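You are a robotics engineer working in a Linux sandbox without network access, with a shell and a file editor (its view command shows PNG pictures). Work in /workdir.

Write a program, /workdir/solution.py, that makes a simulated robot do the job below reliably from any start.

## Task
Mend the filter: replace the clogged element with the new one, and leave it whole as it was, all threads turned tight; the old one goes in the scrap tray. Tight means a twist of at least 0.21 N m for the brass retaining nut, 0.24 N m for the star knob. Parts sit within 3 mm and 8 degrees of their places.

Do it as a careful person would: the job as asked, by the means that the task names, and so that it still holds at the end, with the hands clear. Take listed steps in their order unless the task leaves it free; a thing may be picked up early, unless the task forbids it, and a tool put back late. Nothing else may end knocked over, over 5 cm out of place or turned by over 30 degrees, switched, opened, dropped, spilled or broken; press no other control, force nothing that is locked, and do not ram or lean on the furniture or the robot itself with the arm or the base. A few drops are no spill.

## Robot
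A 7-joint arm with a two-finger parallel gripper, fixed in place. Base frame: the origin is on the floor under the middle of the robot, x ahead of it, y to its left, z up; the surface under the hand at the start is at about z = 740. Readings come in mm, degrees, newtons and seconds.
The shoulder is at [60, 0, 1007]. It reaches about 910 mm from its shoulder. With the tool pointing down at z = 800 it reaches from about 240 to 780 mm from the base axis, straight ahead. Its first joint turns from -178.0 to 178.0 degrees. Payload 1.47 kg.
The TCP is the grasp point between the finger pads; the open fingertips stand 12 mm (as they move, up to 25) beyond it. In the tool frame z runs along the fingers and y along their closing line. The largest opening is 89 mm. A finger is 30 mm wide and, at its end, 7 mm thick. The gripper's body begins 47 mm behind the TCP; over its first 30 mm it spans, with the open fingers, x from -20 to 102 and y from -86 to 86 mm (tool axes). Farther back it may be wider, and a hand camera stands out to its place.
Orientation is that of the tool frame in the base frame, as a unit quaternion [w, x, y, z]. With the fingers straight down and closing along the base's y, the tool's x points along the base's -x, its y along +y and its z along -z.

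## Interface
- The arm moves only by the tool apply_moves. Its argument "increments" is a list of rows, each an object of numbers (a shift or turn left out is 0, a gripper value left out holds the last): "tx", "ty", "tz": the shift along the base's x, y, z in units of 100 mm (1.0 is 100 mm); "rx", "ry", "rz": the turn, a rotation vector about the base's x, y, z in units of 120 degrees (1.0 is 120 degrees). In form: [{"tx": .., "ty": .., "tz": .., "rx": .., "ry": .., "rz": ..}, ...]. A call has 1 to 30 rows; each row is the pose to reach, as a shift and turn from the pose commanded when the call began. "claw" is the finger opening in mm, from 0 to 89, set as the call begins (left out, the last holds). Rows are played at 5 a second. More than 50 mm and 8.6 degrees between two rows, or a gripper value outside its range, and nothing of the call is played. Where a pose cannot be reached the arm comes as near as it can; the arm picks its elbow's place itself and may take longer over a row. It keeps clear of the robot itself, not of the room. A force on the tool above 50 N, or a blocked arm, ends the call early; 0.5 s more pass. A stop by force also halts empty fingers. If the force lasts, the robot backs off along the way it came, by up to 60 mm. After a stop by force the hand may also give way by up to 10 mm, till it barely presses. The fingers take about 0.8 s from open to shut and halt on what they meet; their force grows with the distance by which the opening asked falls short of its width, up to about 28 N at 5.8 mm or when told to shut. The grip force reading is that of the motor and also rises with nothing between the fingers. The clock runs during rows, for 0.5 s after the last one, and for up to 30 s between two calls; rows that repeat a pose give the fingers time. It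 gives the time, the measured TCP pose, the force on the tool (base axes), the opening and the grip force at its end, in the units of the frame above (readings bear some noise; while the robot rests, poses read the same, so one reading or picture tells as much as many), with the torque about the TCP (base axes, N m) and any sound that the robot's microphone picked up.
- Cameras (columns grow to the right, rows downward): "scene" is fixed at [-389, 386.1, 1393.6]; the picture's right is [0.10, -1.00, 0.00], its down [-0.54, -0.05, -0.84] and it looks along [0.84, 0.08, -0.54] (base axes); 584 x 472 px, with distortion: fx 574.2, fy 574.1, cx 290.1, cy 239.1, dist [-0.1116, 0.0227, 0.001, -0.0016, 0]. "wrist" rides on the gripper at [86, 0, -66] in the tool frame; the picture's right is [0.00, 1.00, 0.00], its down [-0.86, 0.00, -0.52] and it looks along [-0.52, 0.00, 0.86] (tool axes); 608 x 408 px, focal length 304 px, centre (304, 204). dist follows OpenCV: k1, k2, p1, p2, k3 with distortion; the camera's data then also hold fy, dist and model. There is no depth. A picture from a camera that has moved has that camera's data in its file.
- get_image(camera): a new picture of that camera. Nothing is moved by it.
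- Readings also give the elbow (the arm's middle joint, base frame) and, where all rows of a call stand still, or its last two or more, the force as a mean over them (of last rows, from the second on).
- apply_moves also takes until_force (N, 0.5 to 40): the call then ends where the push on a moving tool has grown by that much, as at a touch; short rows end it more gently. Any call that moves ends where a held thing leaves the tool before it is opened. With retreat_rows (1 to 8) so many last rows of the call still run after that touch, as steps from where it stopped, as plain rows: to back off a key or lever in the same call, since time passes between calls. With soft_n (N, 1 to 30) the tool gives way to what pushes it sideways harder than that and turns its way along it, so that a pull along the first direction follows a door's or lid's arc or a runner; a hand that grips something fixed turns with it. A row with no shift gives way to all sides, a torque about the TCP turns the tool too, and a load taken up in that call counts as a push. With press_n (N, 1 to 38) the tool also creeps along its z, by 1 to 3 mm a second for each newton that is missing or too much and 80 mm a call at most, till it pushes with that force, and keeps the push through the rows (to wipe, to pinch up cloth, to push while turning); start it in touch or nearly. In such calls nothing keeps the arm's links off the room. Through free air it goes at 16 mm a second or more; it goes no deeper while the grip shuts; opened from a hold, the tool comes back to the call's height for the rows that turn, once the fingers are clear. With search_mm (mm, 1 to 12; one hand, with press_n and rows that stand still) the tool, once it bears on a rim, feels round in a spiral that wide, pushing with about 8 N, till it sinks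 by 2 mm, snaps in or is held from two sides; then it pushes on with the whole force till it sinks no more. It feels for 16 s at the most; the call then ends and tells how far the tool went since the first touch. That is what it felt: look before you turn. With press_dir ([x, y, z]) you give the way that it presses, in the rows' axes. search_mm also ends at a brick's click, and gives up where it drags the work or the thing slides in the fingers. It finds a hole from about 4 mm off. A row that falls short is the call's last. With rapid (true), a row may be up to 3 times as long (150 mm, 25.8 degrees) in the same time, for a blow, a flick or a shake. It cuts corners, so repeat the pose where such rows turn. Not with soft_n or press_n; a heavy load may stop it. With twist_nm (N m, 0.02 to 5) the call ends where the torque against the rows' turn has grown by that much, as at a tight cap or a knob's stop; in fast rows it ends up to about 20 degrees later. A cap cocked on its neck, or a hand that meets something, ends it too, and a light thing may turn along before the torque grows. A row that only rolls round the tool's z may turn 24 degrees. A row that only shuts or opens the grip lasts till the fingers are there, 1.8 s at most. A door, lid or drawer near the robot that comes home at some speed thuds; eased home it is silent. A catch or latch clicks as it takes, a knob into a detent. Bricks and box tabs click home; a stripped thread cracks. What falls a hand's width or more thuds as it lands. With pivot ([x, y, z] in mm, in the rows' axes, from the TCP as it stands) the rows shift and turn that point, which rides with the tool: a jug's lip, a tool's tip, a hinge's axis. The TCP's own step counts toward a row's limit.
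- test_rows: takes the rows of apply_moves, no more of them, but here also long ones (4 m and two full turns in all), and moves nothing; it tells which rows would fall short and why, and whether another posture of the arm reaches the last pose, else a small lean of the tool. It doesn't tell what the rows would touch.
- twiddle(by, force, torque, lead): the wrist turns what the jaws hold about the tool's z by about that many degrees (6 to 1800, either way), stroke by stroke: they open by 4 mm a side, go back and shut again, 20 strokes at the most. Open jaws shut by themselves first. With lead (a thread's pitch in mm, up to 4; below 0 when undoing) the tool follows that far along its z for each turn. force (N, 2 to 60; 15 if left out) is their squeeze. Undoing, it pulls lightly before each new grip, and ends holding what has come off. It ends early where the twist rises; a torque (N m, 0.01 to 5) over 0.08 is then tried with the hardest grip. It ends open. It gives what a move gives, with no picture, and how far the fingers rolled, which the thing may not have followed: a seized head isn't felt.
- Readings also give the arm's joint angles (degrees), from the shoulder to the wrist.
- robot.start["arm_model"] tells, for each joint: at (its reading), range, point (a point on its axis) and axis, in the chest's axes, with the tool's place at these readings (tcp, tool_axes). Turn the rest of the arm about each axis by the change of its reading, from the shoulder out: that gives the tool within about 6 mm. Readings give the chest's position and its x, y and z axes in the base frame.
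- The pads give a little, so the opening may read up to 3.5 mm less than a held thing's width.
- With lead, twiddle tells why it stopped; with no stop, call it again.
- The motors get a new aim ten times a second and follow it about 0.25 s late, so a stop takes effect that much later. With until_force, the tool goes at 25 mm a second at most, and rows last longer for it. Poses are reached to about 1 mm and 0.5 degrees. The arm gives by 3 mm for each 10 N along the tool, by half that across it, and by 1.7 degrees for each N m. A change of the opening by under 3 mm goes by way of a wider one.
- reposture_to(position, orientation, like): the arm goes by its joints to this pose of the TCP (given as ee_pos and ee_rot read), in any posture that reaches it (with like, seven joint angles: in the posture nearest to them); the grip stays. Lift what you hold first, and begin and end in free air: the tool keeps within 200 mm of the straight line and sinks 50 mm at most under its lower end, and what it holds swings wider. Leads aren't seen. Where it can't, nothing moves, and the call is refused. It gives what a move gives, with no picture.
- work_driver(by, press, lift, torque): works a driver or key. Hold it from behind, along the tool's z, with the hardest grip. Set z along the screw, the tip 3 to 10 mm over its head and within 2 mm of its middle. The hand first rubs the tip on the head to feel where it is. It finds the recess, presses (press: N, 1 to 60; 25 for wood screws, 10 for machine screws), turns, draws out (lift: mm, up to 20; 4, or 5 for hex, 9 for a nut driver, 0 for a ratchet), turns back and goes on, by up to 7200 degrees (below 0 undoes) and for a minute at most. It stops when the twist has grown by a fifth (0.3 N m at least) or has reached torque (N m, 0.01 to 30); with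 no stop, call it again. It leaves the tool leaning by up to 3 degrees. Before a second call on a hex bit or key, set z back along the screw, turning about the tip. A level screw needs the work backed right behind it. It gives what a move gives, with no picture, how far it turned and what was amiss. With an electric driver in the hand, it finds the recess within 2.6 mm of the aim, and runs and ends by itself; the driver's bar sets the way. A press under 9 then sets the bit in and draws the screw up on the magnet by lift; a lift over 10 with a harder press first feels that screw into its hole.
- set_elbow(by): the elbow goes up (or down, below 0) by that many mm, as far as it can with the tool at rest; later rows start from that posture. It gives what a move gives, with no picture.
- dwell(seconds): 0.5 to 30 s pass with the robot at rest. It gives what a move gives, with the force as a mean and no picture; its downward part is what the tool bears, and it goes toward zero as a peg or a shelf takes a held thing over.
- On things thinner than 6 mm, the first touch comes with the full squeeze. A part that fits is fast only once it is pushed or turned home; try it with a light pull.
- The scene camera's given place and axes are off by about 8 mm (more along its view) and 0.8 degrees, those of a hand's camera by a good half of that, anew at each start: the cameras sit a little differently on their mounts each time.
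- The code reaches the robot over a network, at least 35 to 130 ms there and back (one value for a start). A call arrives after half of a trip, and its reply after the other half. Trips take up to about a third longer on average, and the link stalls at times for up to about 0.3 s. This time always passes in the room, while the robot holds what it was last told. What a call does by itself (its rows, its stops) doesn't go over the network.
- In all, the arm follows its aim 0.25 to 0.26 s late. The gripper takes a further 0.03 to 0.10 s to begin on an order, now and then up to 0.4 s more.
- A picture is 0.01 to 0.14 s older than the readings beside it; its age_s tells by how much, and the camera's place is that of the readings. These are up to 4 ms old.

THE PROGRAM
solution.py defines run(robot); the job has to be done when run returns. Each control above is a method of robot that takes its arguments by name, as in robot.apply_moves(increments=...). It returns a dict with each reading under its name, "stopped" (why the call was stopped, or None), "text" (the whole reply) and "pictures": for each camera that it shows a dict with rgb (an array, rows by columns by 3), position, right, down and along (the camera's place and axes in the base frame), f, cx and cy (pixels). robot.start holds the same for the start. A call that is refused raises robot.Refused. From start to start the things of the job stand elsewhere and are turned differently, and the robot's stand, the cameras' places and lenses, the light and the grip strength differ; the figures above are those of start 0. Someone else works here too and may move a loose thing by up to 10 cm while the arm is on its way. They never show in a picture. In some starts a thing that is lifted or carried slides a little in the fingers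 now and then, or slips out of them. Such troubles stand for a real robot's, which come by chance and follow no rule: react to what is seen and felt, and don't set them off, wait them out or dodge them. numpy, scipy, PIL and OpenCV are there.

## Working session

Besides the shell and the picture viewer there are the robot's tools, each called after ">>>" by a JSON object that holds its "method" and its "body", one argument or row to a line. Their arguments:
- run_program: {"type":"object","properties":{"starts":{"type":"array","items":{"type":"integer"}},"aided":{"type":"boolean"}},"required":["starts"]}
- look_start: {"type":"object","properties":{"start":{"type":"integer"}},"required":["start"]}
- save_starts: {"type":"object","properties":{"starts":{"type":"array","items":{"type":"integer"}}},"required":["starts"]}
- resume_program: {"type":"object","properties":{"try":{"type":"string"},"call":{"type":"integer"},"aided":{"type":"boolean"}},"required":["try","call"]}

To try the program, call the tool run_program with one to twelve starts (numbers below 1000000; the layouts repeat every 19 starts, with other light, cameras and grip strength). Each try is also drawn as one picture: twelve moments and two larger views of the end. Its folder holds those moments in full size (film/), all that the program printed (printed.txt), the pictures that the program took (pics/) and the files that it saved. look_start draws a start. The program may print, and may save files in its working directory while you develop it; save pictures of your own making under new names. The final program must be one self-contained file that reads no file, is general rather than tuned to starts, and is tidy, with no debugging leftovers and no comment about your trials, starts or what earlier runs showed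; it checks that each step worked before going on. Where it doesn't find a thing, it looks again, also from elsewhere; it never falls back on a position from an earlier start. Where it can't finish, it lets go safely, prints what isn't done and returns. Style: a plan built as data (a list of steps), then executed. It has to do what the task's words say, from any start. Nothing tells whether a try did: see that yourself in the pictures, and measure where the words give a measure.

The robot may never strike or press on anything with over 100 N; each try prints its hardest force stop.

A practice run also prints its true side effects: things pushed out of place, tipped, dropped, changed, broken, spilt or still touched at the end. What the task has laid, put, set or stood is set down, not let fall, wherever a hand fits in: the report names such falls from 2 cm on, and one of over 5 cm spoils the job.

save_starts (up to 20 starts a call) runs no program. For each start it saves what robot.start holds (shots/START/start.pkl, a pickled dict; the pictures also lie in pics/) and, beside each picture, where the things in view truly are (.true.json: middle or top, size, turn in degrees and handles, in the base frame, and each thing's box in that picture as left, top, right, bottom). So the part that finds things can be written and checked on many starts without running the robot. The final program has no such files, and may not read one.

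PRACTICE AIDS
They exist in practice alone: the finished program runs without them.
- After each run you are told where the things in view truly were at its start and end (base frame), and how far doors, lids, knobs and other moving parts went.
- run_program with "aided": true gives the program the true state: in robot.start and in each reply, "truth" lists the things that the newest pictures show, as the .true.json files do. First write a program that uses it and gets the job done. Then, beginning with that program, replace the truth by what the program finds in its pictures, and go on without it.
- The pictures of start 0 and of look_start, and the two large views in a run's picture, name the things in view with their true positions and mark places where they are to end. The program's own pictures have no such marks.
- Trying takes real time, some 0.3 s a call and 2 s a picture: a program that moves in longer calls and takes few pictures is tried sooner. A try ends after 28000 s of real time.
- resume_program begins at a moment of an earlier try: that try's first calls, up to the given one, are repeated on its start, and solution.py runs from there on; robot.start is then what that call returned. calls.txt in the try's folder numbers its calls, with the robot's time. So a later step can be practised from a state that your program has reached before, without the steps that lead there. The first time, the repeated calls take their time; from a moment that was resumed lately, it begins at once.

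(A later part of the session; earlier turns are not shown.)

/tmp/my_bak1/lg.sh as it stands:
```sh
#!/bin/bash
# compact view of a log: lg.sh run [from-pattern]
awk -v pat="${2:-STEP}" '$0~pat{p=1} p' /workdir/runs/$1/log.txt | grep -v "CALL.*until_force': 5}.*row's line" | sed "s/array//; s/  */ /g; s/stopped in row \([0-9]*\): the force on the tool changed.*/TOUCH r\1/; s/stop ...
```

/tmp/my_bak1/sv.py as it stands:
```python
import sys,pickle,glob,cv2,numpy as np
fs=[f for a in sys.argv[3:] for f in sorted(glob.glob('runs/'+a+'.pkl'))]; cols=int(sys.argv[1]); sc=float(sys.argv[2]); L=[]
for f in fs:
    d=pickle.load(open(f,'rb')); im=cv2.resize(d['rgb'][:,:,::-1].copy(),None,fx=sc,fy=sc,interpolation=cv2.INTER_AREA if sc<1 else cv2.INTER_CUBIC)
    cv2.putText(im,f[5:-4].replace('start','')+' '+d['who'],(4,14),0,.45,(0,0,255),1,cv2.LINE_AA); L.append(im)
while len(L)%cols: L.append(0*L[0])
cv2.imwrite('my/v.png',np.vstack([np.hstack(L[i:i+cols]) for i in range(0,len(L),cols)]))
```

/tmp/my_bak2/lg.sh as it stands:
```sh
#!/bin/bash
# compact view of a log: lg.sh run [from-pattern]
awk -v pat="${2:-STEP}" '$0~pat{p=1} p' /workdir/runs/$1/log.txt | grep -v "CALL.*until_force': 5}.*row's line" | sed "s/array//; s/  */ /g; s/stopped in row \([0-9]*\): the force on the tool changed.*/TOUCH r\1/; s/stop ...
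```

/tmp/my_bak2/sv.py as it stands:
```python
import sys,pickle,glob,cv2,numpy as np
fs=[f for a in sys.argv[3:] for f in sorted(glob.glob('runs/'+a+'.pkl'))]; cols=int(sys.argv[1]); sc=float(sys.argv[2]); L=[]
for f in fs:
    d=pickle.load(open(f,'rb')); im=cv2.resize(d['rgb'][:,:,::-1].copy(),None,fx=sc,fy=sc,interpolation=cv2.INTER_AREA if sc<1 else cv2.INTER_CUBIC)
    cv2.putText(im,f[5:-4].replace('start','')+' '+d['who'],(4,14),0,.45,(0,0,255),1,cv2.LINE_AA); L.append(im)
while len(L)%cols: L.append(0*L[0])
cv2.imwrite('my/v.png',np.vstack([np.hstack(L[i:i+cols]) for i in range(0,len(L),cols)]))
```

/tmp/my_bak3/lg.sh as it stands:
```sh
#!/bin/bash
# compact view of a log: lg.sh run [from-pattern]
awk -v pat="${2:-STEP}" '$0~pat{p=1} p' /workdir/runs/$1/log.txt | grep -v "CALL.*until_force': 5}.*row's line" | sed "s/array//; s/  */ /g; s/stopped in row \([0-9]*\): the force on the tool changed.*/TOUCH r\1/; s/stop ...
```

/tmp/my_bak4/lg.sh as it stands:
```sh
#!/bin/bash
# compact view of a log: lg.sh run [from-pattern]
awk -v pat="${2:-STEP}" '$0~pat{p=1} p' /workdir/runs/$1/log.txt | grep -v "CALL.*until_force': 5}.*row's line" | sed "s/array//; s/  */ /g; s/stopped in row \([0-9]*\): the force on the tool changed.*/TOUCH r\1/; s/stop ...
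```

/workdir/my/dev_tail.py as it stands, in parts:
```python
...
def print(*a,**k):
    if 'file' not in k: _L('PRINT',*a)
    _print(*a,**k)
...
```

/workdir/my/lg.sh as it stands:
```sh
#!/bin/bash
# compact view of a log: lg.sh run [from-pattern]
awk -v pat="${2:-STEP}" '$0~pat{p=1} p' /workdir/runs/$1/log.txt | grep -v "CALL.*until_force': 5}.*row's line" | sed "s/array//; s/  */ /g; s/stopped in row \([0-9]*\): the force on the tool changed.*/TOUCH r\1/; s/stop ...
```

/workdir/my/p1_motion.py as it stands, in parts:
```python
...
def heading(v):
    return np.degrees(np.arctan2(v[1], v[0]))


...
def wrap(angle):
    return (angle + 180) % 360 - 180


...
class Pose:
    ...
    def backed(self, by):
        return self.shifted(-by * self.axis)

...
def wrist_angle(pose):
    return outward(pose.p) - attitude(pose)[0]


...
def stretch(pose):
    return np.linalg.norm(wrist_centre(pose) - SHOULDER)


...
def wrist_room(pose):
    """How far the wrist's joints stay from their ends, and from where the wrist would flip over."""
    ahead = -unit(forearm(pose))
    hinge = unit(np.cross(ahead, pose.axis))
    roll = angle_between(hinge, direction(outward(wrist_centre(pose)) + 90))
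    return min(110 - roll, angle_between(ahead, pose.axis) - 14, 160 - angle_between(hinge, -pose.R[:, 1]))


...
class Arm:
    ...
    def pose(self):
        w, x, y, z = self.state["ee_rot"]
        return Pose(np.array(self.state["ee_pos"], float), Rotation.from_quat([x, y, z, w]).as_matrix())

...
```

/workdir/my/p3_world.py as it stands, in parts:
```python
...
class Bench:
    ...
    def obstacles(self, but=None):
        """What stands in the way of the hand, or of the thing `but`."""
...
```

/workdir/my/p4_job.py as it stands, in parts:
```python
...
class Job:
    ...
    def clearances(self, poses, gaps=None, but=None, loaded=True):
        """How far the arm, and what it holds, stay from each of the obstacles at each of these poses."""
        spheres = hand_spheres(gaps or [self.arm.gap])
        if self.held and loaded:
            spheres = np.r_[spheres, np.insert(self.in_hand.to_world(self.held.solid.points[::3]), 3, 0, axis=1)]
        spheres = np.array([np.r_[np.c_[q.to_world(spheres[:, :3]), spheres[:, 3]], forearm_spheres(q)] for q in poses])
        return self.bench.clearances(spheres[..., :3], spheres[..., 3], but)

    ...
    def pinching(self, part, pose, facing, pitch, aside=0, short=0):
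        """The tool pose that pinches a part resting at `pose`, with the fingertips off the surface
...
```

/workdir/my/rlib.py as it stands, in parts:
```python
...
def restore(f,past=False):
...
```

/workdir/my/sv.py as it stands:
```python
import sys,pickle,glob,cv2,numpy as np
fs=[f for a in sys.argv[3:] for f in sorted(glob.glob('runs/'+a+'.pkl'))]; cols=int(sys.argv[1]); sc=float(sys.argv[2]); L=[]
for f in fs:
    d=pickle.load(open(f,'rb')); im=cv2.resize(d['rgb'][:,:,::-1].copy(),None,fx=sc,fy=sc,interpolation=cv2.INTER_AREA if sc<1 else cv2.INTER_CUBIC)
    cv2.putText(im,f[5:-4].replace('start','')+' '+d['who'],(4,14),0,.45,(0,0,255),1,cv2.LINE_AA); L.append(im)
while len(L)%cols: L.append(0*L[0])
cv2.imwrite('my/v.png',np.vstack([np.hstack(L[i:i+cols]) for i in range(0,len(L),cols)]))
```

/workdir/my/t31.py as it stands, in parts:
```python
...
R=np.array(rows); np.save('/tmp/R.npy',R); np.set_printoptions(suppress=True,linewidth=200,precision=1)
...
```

```bash
cd /workdir; cp solution.py /tmp/final_v4.py; cp -r my /tmp/my_bak11; for r in 3006 3009 3011 3012; do echo $r; awk '/LETGO.*cover/{p=1;n=0} p&&n<9{print;n++}' runs/040_start$r/log.txt | tail -9 | sed 's/array//; s/  */ /g' | cut -c1-240; done; echo; my/lg.sh 040_start3004 LETGO 220 | head -50; grep -n "50 N\|above" runs/040_start3004/log.txt | cut -c1-300
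```

```text
3006
[119 t211] LETGO take off 21 cover foot 158 gap 0.3 (([ 3., 7., 100.]), 16)
[120 t212] PRINT lift the cover off: the cover slipped out of the fingers
[124 t217] v23 recognise filter True (0.69, 0) (filter 0.69 at [-0.4 -0.5] e0.7)
[124 t217] v23 guess1 cover 0.18 [(0.17, 0), (0.09, 90), (0.18, 180), (0.18, 0)] err [ -8. 3.4 -22.6] tilt 0.0/16 [-0. -1. 77.]
[127 t223] v24 recognise filter True (0.76, 0) (filter 0.76 at [-0.4 -0.5] e0.8)
[127 t223] v24 guess1 cover 0.18 [(0.18, 0), (0.1, 90), (0.07, 180), (0.17, 0)] err [ 39.4 34.7 -44.7] tilt 0.0/16 [-32. 46. 55.]
[129 t226] v25 recognise filter True (0.72, 0) (filter 0.72 at [ 1. -2.3] e2.5)
[129 t226] v25 guess1 cover 0.4 [(0.09, 0), (0.08, 90), (0.05, 180), (0.4, 0)] err [-8. 1.9 -7.4] tilt 0.0/16 [ 1. -1. 92.]
[135 t240] v28 guess3 cover 0.14 [(0.08, 0), (0.05, 90), (0.08, 180), (0.14, 0), (0.12, 0), (0.11, 0), (0.08, 0), (0.05, 90), (0.08, 180), (0.14, 0), (0.12, 0), (0.11, 0)] err [-8. 2.3 -5.1] tilt 0.0/16 [ 1. -1. 95.]
3009
[162 t282] LETGO take off 1 cover foot 159 gap 0.0 (([ -0., 0., 101.]), 6)
[163 t283] PRINT lift the cover off: the cover slipped out of the fingers
[167 t287] v33 recognise filter True (0.83, 0) (filter 0.83 at [-0.1 -0.4] e0.9)
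[167 t287] v33 guess1 cover 0.65 [(0.18, 0), (0.06, 90), (0.18, 180), (0.65, 0)] err [-2.6 -2.8 -1.5] tilt 0.0/6 [ 0. -3. 100.]
[174 t300] v36 guess3 cover 0.43 [(0.06, 0), (0.07, 90), (0.05, 180), (0.43, 0), (0.39, 0), (0.43, 0), (0.06, 0), (0.07, 90), (0.05, 180), (0.43, 0), (0.39, 0), (0.43, 0)] err [-1.6 -2.6 -1.9] tilt 0.0/6 [ 1. -3. 99.]
[176 t312] v37 recognise filter True (0.85, 0) (filter 0.85 at [-0.2 -0.9] e1.3)
[176 t312] v37 guess1 cover 0.18 [(0.11, 0), (0.18, 90), (0.17, 180)] err [-48.1 -58.1 -72.1] tilt 90.0/6 [ 7. -75. 29.]
[178 t315] v38 recognise filter True (0.84, 0) (filter 0.84 at [ 1.8 -0.7] e2.3)
[178 t315] v38 guess1 cover 0.14 [(0.12, 0), (0.14, 90), (0.07, 180)] err [-75.5 -5.3 -62.1] tilt 90.0/6 [-50. -57. 39.]
3011
[572 t979] LETGO lower_onto_rod off 27 cover foot 156 gap 0.1 (([-26., 22., 140.]), 48)
[573 t980] PRINT put the cover on: the cover slipped out of the fingers
[577 t984] v111 recognise filter False (0.47, 0) (filter 0.47 at [ 0.1 -0.3] e0.7)
[577 t984] v111 guess1 cover 0.26 [(0.25, 0), (0.18, 90), (0.26, 180), (0.19, 0)] err [ 28.9 16.6 -85.4] tilt 180.0/48 [-18. 54. 55.]
[580 t991] v112 recognise filter False (0.56, 0) (filter 0.56 at [ 0.1 -0.3] e0.7)
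[580 t991] v112 guess1 cover 0.43 [(0.36, 0), (0.34, 90), (0.43, 180), (0.15, 0)] err [-48.1 13.8 -85.4] tilt 180.0/48 [-70. -2. 55.]
[586 t1006] v115 guess3 cover 0.15 [(0.07, 0), (0.03, 90), (0.07, 180), (0.16, 51), (0.03, 78), (0.1, 140), (0.15, 51), (0.09, 129)] err [-17.7 37.3 -37.4] tilt 51.1/16 [-44. 19. 62.]
[588 t1015] v116 recognise filter True (0.82, 0) (filter 0.82 at [ 0.7 -0.8] e1.3)
[588 t1015] v116 guess1 cover 0.5 [(0.14, 0), (0.06, 90), (0.11, 180), (0.5, 0)] err [-0.3 -9.2 -1.6] tilt 0.0/16 [ 1. -1. 98.]
3012
[146 t262] LETGO take off 5 cover foot 157 gap 0.0 (([ 0., 0., 103.]), 7)
[147 t263] PRINT lift the cover off: the cover slipped out of the fingers
[151 t267] v29 recognise filter True (0.83, 0) (filter 0.83 at [-0.3 0.3] e0.6)
[151 t267] v29 guess1 cover 0.46 [(0.16, 0), (0.08, 90), (0.14, 180), (0.46, 0)] err [ 1.5 2.9 -1.9] tilt 0.0/7 [ -1. 3. 101.]
[158 t280] v32 guess3 cover 0.42 [(0.1, 0), (0.08, 90), (0.07, 180), (0.28, 0), (0.24, 0), (0.42, 0), (0.1, 0), (0.08, 90), (0.07, 180), (0.28, 0), (0.24, 0), (0.42, 0)] err [ 1.5 1.6 -2.4] tilt 0.0/7 [ 0. 2. 101.]
[160 t291] v33 recognise filter True (0.81, 0) (filter 0.81 at [-0. -0.5] e0.6)
[160 t291] v33 guess1 cover 0.14 [(0.14, 0), (0.13, 90), (0.11, 180)] err [ 35.1 31.3 -48. ] tilt 0.0/7 [ 3. 47. 55.]
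[162 t295] v34 recognise filter True (0.83, 0) (filter 0.83 at [ 0.8 -0.7] e0.9)
[162 t295] v34 guess1 cover 0.09 [(0.07, 0), (0.08, 90), (0.09, 180)] err [-15.8 55.9 -48. ] tilt 180.0/7 [-51. 28. 55.]

[104 t187] LETGO take off 4 star knob foot 157 gap 0.1 (([-15., -73., 11.]), 180)
[105 t188] PRINT unscrew the star knob: the star knob slipped out of the fingers
[109 t192] v19 recognise filter True (0.84, 0) (filter 0.84 at [-0.2 0.2] e0.2)
[109 t192] v19 guess1 knob 0.83 [(0.7, 0), (0.75, 40), (0.48, 90), (0.83, 180), (0.03, 0)] err [0. 0.4 0.7] tilt 180.0/180 [-15. -73. 12.]
[116 t207] v22 guess3 knob 0.76 [(0.45, 0), (0.54, 40), (0.48, 90), (0.76, 180), (0.76, 180), (0.22, 0)] err [0.3 0.5 0.7] tilt 180.0/180 [-15. -72. 12.]
[116 t207] grasp knob None
[116 t207] SHOVE knob tilt 180 at [-15. -72. 12.] tips [-12. -71. 20.] by [-40. -19. 0.] lean 20
[119 t215]  {'until_force': 3} [242.4, 344.0, 807.4] F [0.2, 0.6, 0.7] T 0.05 gap 0.0 | TOUCH r20
[120 t220]  {'press_n': 4} [206.8, 356.8, 792.1] F [-0.1, 1.4, -0.2] T 0.0 gap 0.0 | None | 
[129 t244] v25 guess3 knob 0.77 [(0.42, 0), (0.52, 40), (0.37, 90), (0.77, 180), (0.77, 180), (0.24, 0)] err [0.7 0.3 0.7] tilt 180.0/180 [-15. -72. 12.]
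[129 t244] grasp knob None
[129 t244] SHOVE knob tilt 180 at [-15. -72. 12.] tips [-11. -71. 20.] by [-40. -19. 0.] lean 20
[132 t251]  {'until_force': 3} [243.8, 344.1, 807.6] F [-0.2, 0.8, 0.8] T -0.01 gap 0.1 | TOUCH r20
[133 t256]  {'press_n': 4} [207.4, 357.0, 792.4] F [-0.5, 0.8, 0.7] T 0.02 gap 0.1 | None | 
[142 t279] v28 guess3 knob 0.76 [(0.44, 0), (0.51, 40), (0.35, 90), (0.76, 180), (0.76, 180), (0.24, 0)] err [0.7 0.2 0.7] tilt 180.0/180 [-15. -72. 12.]
[142 t279] grasp knob None
[142 t279] SHOVE knob tilt 180 at [-15. -72. 12.] tips [-11. -71. 20.] by [-40. -19. 0.] lean 20
[145 t286]  {'until_force': 3} [243.9, 343.9, 807.8] F [0.0, -0.2, 0.6] T 0.01 gap 0.0 | TOUCH r20
[146 t290]  {'press_n': 4} [207.4, 357.1, 792.0] F [0.5, 0.0, -0.4] T 0.03 gap 0.0 | None | 
[155 t314] v31 guess3 knob 0.78 [(0.46, 0), (0.5, 40), (0.36, 90), (0.78, 180), (0.78, 180), (0.23, 0)] err [0.6 0.3 0.7] tilt 180.0/180 [-15. -72. 12.]
[155 t314] grasp knob None
[157 t321] CALL reposture_to [311.1, 382.3, 1119.7] F [0.3, 0.6, 0.3] T 0.03 gap 88.7 | None | 
[157 t323] UNWOUND [-16.9, -15.4, 91.8, 135.8, -4.4, 50.7, 112.7] -> [54.1, -12.2, 2.3, 107.7, 0.6, 74.1, -0.3] held None
[157 t323] SHOVE knob tilt 180 at [-15. -72. 12.] tips [-11. -71. 20.] by [-40. -19. 0.] lean 20
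[160 t328]  {'until_force': 3} [243.9, 343.4, 807.7] F [-0.3, -0.1, 1.3] T 0.0 gap 0.0 | TOUCH r20
[161 t333]  {'press_n': 4} [206.9, 357.0, 792.3] F [0.2, -0.1, -0.1] T 0.03 gap 0.0 | None | 
[170 t356] v34 guess3 knob 0.76 [(0.44, 0), (0.51, 40), (0.34, 90), (0.76, 180), (0.76, 180), (0.24, 0)] err [0.8 0.2 0.7] tilt 180.0/180 [-15. -72. 12.]
[170 t356] grasp knob None
[170 t356] SHOVE knob tilt 180 at [-15. -72. 12.] tips [-11. -71. 20.] by [-40. -19. 0.] lean 20
[173 t363]  {'until_force': 3} [243.6, 343.6, 807.7] F [0.4, 0.0, 0.9] T 0.0 gap 0.1 | TOUCH r20
[174 t368]  {'press_n': 4} [206.9, 356.6, 791.6] F [-0.1, 0.2, -0.1] T 0.0 gap 0.1 | None | 
[183 t392] v37 guess3 knob 0.76 [(0.4, 0), (0.48, 40), (0.38, 90), (0.76, 180), (0.76, 180), (0.24, 0)] err [0.6 0.2 0.7] tilt 180.0/180 [-15. -72. 12.]
[183 t392] grasp knob None
[185 t399] CALL reposture_to [311.2, 382.3, 1119.7] F [0.7, -0.8, -0.3] T -0.02 gap 88.9 | None | 
[185 t400] UNWOUND [-16.5, -17.5, 91.2, 135.8, -1.4, 50.7, 110.5] -> [54.3, -11.8, 2.0, 107.2, 0.6, 74.6, -0.5] held None
[185 t400] SHOVE knob tilt 180 at [-15. -72. 12.] tips [-11. -71. 20.] by [-40. -19. 0.] lean 20
[188 t406]  {'until_force': 3} [242.9, 342.8, 807.5] F [1.2, -0.7, 1.0] T 0.01 gap 0.1 | TOUCH r20
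[189 t411]  {'press_n': 4} [207.0, 356.2, 792.2] F [-0.3, 0.0, -0.1] T 0.0 gap 0.1 | None | 
[198 t434] v40 guess3 knob 0.76 [(0.45, 0), (0.53, 40), (0.35, 90), (0.76, 180), (0.76, 180), (0.23, 0)] err [-0.2 0. 0.7] tilt 180.0/180 [-14. -72. 12.]
[198 t434] PRINT unscrew the star knob: the fingers do not get round the star knob
[201 t440] grasp knob None
[201 t440] SHOVE knob tilt 180 at [-14. -72. 12.] tips [-11. -71. 20.] by [-40. -19. 0.] lean 20
[204 t446]  {'until_force': 3} [243.5, 343.2, 807.8] F [0.1, -0.3, 1.2] T -0.01 gap 0.0 | TOUCH r20
[205 t450]  {'press_n': 4} [207.0, 356.3, 791.2] F [0.6, 0.2, 0.6] T -0.02 gap 0.0 | None | 
[214 t474] v43 guess3 knob 0.77 [(0.41, 0), (0.5, 40), (0.37, 90), (0.77, 180), (0.77, 180), (0.23, 0)] err [-0.2 -0.1 0.7] tilt 180.0/180 [-14. -72. 12.]
[214 t474] grasp knob None
[216 t481] CALL reposture_to [310.8, 381.8, 1119.8] F [0.6, 0.0, 0.4] T 0.03 gap 88.6 | None | 
[216 t482] UNWOUND [-17.0, -15.5, 92.0, 135.9, -4.4, 50.6, 113.0] -> [55.2, -11.9, 1.2, 107.3, 0.7, 74.6, -0.6] held None
[216 t482] SHOVE knob tilt 180 at [-14. -72. 12.] tips [-11. -71. 20.] by [-40. -19. 0.] lean 20
[219 t488]  {'until_force': 3} [244.3, 343.7, 808.0] F [0.9, 0.3, 1.1] T 0.01 gap 0.0 | TOUCH r20
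295:[697 t1758]   CALL apply_moves {'claw': 0.0} [229.2, 342.8, 798.4] F [-1.1, -1.1, 1.6] T 0.02 gap 0.0 | stopped in row 1: the force on the tool passed its limit at 50 N (the readings are from after the stop); the commanded pose is now the measured one | joints allow a turn about the tool's z of:
302:[707 t1774]   CALL apply_moves {'until_force': 3} [247.3, 339.7, 807.6] F [-0.2, -0.4, 0.6] T -0.02 gap 0.1 | stopped in row 20: the force on the tool changed by as much as was asked; the commanded pose now lies on the row's line, as far along as the tool got | joints allow a turn about the tool
303:[708 t1778]   CALL apply_moves {'press_n': 4} [210.5, 353.2, 791.3] F [-0.4, -1.0, 0.6] T -0.01 gap 0.1 | None | joints allow a turn about the tool's z of: [50.0, -320.0] stops so far: 1, the hardest at 50 N
307:[720 t1808]   CALL apply_moves {'until_force': 3} [248.1, 338.2, 807.7] F [-0.6, -1.1, 2.5] T -0.03 gap 0.0 | stopped in row 20: the force on the tool changed by as much as was asked; the commanded pose now lies on the row's line, as far along as the tool got | joints allow a turn about the tool
308:[721 t1813]   CALL apply_moves {'press_n': 4} [212.2, 351.3, 792.9] F [-0.6, -0.7, -0.6] T 0.02 gap 0.0 | None | joints allow a turn about the tool's z of: [50.0, -320.0] stops so far: 1, the hardest at 50 N
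311:[732 t1844]   CALL reposture_to  [311.1, 381.5, 1119.8] F [0.3, -0.4, 0.1] T -0.02 gap 88.7 | None | stops so far: 1, the hardest at 50 N
314:[735 t1850]   CALL apply_moves {'until_force': 3} [248.3, 340.2, 807.8] F [-0.5, 0.4, 0.3] T 0.0 gap 0.0 | stopped in row 20: the force on the tool changed by as much as was asked; the commanded pose now lies on the row's line, as far along as the tool got | joints allow a turn about the tool's 
315:[736 t1855]   CALL apply_moves {'press_n': 4} [211.4, 353.8, 792.5] F [-0.5, 0.7, 0.6] T 0.0 gap 0.0 | None | joints allow a turn about the tool's z of: [50.0, -320.0] stops so far: 1, the hardest at 50 N
319:[748 t1885]   CALL apply_moves {'until_force': 3} [247.8, 340.0, 807.5] F [0.0, -0.4, 1.2] T 0.01 gap 0.0 | stopped in row 20: the force on the tool changed by as much as was asked; the commanded pose now lies on the row's line, as far along as the tool got | joints allow a turn about the tool's
320:[749 t1890]   CALL apply_moves {'press_n': 4} [211.6, 352.7, 791.9] F [-0.1, -0.5, 0.2] T -0.04 gap 0.0 | None | joints allow a turn about the tool's z of: [50.0, -320.0] stops so far: 1, the hardest at 50 N
324:[761 t1920]   CALL apply_moves {'until_force': 3} [248.6, 338.8, 807.7] F [1.3, 0.4, 0.2] T -0.01 gap 0.2 | stopped in row 20: the force on the tool changed by as much as was asked; the commanded pose now lies on the row's line, as far along as the tool got | joints allow a turn about the tool's
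325:[762 t1925]   CALL apply_moves {'press_n': 4} [213.0, 352.9, 792.5] F [0.0, -0.4, 1.0] T -0.01 gap 0.2 | None | joints allow a turn about the tool's z of: [50.0, -320.0] stops so far: 1, the hardest at 50 N
```

```bash
cd /workdir; awk '/PRINT lift the cover off: the cover is nowhere/{p=1} /STEP unscrew the ret/{p=0} p' runs/040_start3009/log.txt | grep -v "recognise filter" | sed "s/array//; s/  */ /g; s/stopped in row \([0-9]*\): the force on the tool changed.*/TOUCH r\1/" | cut -c1-230; cat > my/t46.py <<'E'
exec(open('my/rlib.py').read())
class A: gap=50
j,v,d=restore('runs/040_start3004/v023.pkl'); j.arm=A(); p=j.parts['knob']; B=j.bench.obstacles(p)
for f in heading(p.pose.R[:,0])+np.arange(18,360,36):
    out=[]
    for pitch in (-40,-20,0,20,40,60):
        best=None
        for aside in (0,8,-8):
            t=j.pinching(p,p.pose,f,pitch,aside); way=[t,t.backed(30),t.backed(60)]; c=j.clearances(way,[p.width,p.width+8],p,False).min(0)
            if best is None or c.min()>best[0]: best=(c.min(),c.argmin(),all(map(within_reach,way)),stretch(way[2]),wrist_room(way[2]))
        out.append(f"{pitch}:{best[0]:.0f}@{best[1]}{'' if best[2] else f'X{best[3]:.0f}/{best[4]:.0f}'}")
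    print(round(wrap(f-heading(j.bench.frame.R[:,0]))),round(wrist_angle(t)),*out)
E
python3 my/t46.py; python3 my/sv.py 3 0.8 040_start3006/v026 040_start3006/v027 040_start3006/v028 040_start3011/v112 040_start3004/v020 040_start3004/v022
```

```text
[186 t335] PRINT lift the cover off: the cover is nowhere to be seen
[190 t340] v43 guess1 cover 0.48 [(0.14, 0), (0.08, 90), (0.09, 180), (0.48, 0)] err [ -0.5 -1.1 -13.1] tilt 0.0/6 [ 0. -1. 88.]
[196 t355] v46 guess3 cover 0.62 [(0.07, 0), (0.07, 90), (0.07, 180), (0.6, 0), (0.62, 0), (0.61, 0), (0.07, 0), (0.07, 90), (0.07, 180), (0.6, 0), (0.62, 0), (0.61, 0)] err [-2.3 -2.2 1.3] tilt 0.0/6 [ -0. -3. 102.]
[196 t355] grasp cover [273.7 556.8 896.3] wrist 24 lean 0 play 18
[199 t368] v47 recognise cover True (0.4, 0) err [-0.5 0.2 1.4] tilt 0.0/6 [-0.6 0.3 57.4] (filter 0.89 at [-0.6 -0.4] e1.0)
[199 t368] grasp cover [275.5 559.2 896.4] wrist 9 lean 0 play 18
[202 t373] v48 recognise cover True (0.42, 0) err [-0.6 -0.1 0.5] tilt 0.0/6 [-0.5 -0.1 56.6] (filter 0.76 at [-0.4 -0.6] e1.1)
[204 t379] rest [-150. -46. 0.] 0 0
[206 t383] v49 inspect cover 0.79 was (([-1.4, -0. , 82. ]), 0.1) now [ 4.3 0. 81.6] 7.1 err [ 0.1 -0.8 0.7] tilt 7.3/6 gap 57.3
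[206 t383] rest [-150. -46. 0.] 0 0
[208 t385] CALL apply_moves {'until_force': 3} [138.4, 637.5, 841.3] F [0.4, -1.0, -0.6] T 0.02 gap 57.3 | TOUCH r5
[211 t390] v50 recognise cover True (0.74, 0) err [-0.4 0.2 0.9] tilt 0.0/0 [-149.1 -45. 0. ] 
-110 -145 -40:21@1X188/21 -20:15@5X237/21 0:-11@9X320/17 20:-36@9X415/5 40:-61@9X512/1 60:-50@6X592/2
-74 -180 -40:21@1X130/-69 -20:16@5X207/-19 0:-5@9X318/-20 20:-28@9X432/-20 40:-41@9X549/-20 60:-35@9X626/-20
-38 146 -40:4@5X186/20 -20:-2@5X236/21 0:-22@5X320/16 20:-30@9X415/4 40:-27@9X519/0 60:-19@9X594/2
-2 111 -40:-20@5 -20:-22@5 0:-26@5 20:-22@5 40:-20@5 60:-21@5
34 75 -40:-35@9 -20:-20@9 0:-22@5 20:-3@5 40:-0@5 60:-15@5
70 38 -40:-61@9 -20:-34@9 0:-30@9 20:-21@9X242/21 40:17@9X188/21 60:21@1X181/7
106 0 -40:-41@9 -20:-28@9 0:-12@9 20:-11@9X207/11 40:18@9X124/-69 60:21@1X150/-69
142 -37 -40:-27@9 -20:-30@9 0:-22@5 20:-2@5X236/21 40:4@5X186/20 60:-8@5X178/7
178 -74 -40:-20@5 -20:-22@5 0:-26@5 20:-22@5 40:-20@5 60:-21@5
-146 -110 -40:-0@5 -20:-3@5 0:-22@5 20:-20@9 40:-35@9 60:-35@9
```

View /workdir/my/v.png

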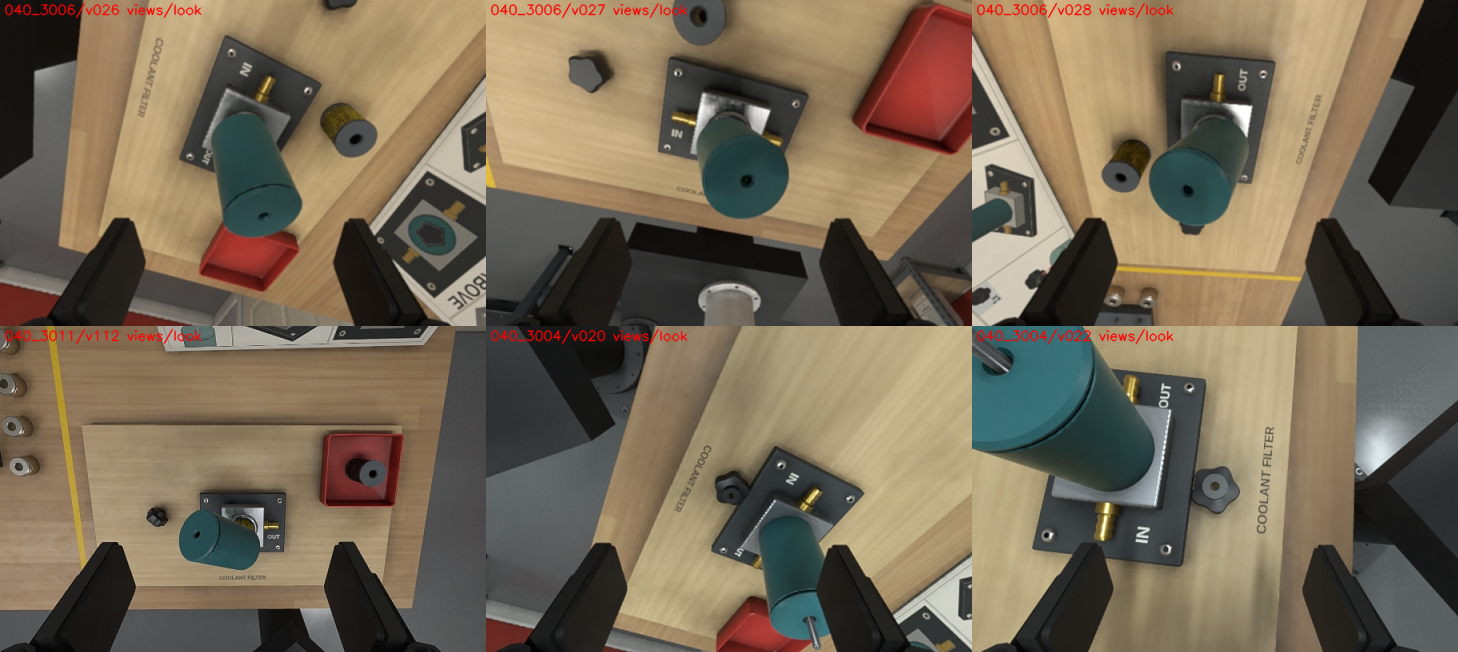

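```bash
cd /workdir; ls my | head -100; wc -l my/p*.py solution.py; cmp solution.py /tmp/final_v4.py && echo same
```

```text
an1.py
an2.py
an3.py
build.sh
c1.log
c1.pkl
c2.pkl
c3.pkl
cal.pkl
cand.py
close.pkl
col.py
dev_tail.py
devlib.py
ed.py
final_v2.py.txt
final_v3.py.txt
insp.pkl
lg.sh
m_scene0.png
m_scene1.png
m_wrist0.png
m_wrist1.png
mock.py
mont.py
p1_motion.py
p2_vision.py
p3_world.py
p4_job.py
reg.py
rlib.py
sheet.png
show.py
show2.py
st.sh
summ.py
sv.py
t1.py
t10.py
t11.py
t12.py
t13.py
t14.py
t15.py
t16.py
t17.py
t18.py
t19.py
t2.py
t20.py
t21.py
t22.py
t23.py
t24.py
t25.py
t26.py
t27.py
t28.py
t29.py
t3.py
t30.py
t31.py
t32.py
t33.py
t34.py
t35.py
t36.py
t37.py
t38.py
t39.py
t4.py
t40.py
t41.py
t42.py
t43.py
t44.py
t45.py
t46.py
t5.py
t6.py
t7.py
t8.py
t9.py
tlib.py
tr.py
ulib.py
v.png
v1.png
x_chan.py
x_cover.py
x_drag.py
x_drop.py
x_drop2.py
x_drop3.py
x_jam.py
x_rod.py
x_tip.py
zoom.py
   348 my/p1_motion.py
   251 my/p2_vision.py
   386 my/p3_world.py
   772 my/p4_job.py
  1757 solution.py
  3514 total
same
```

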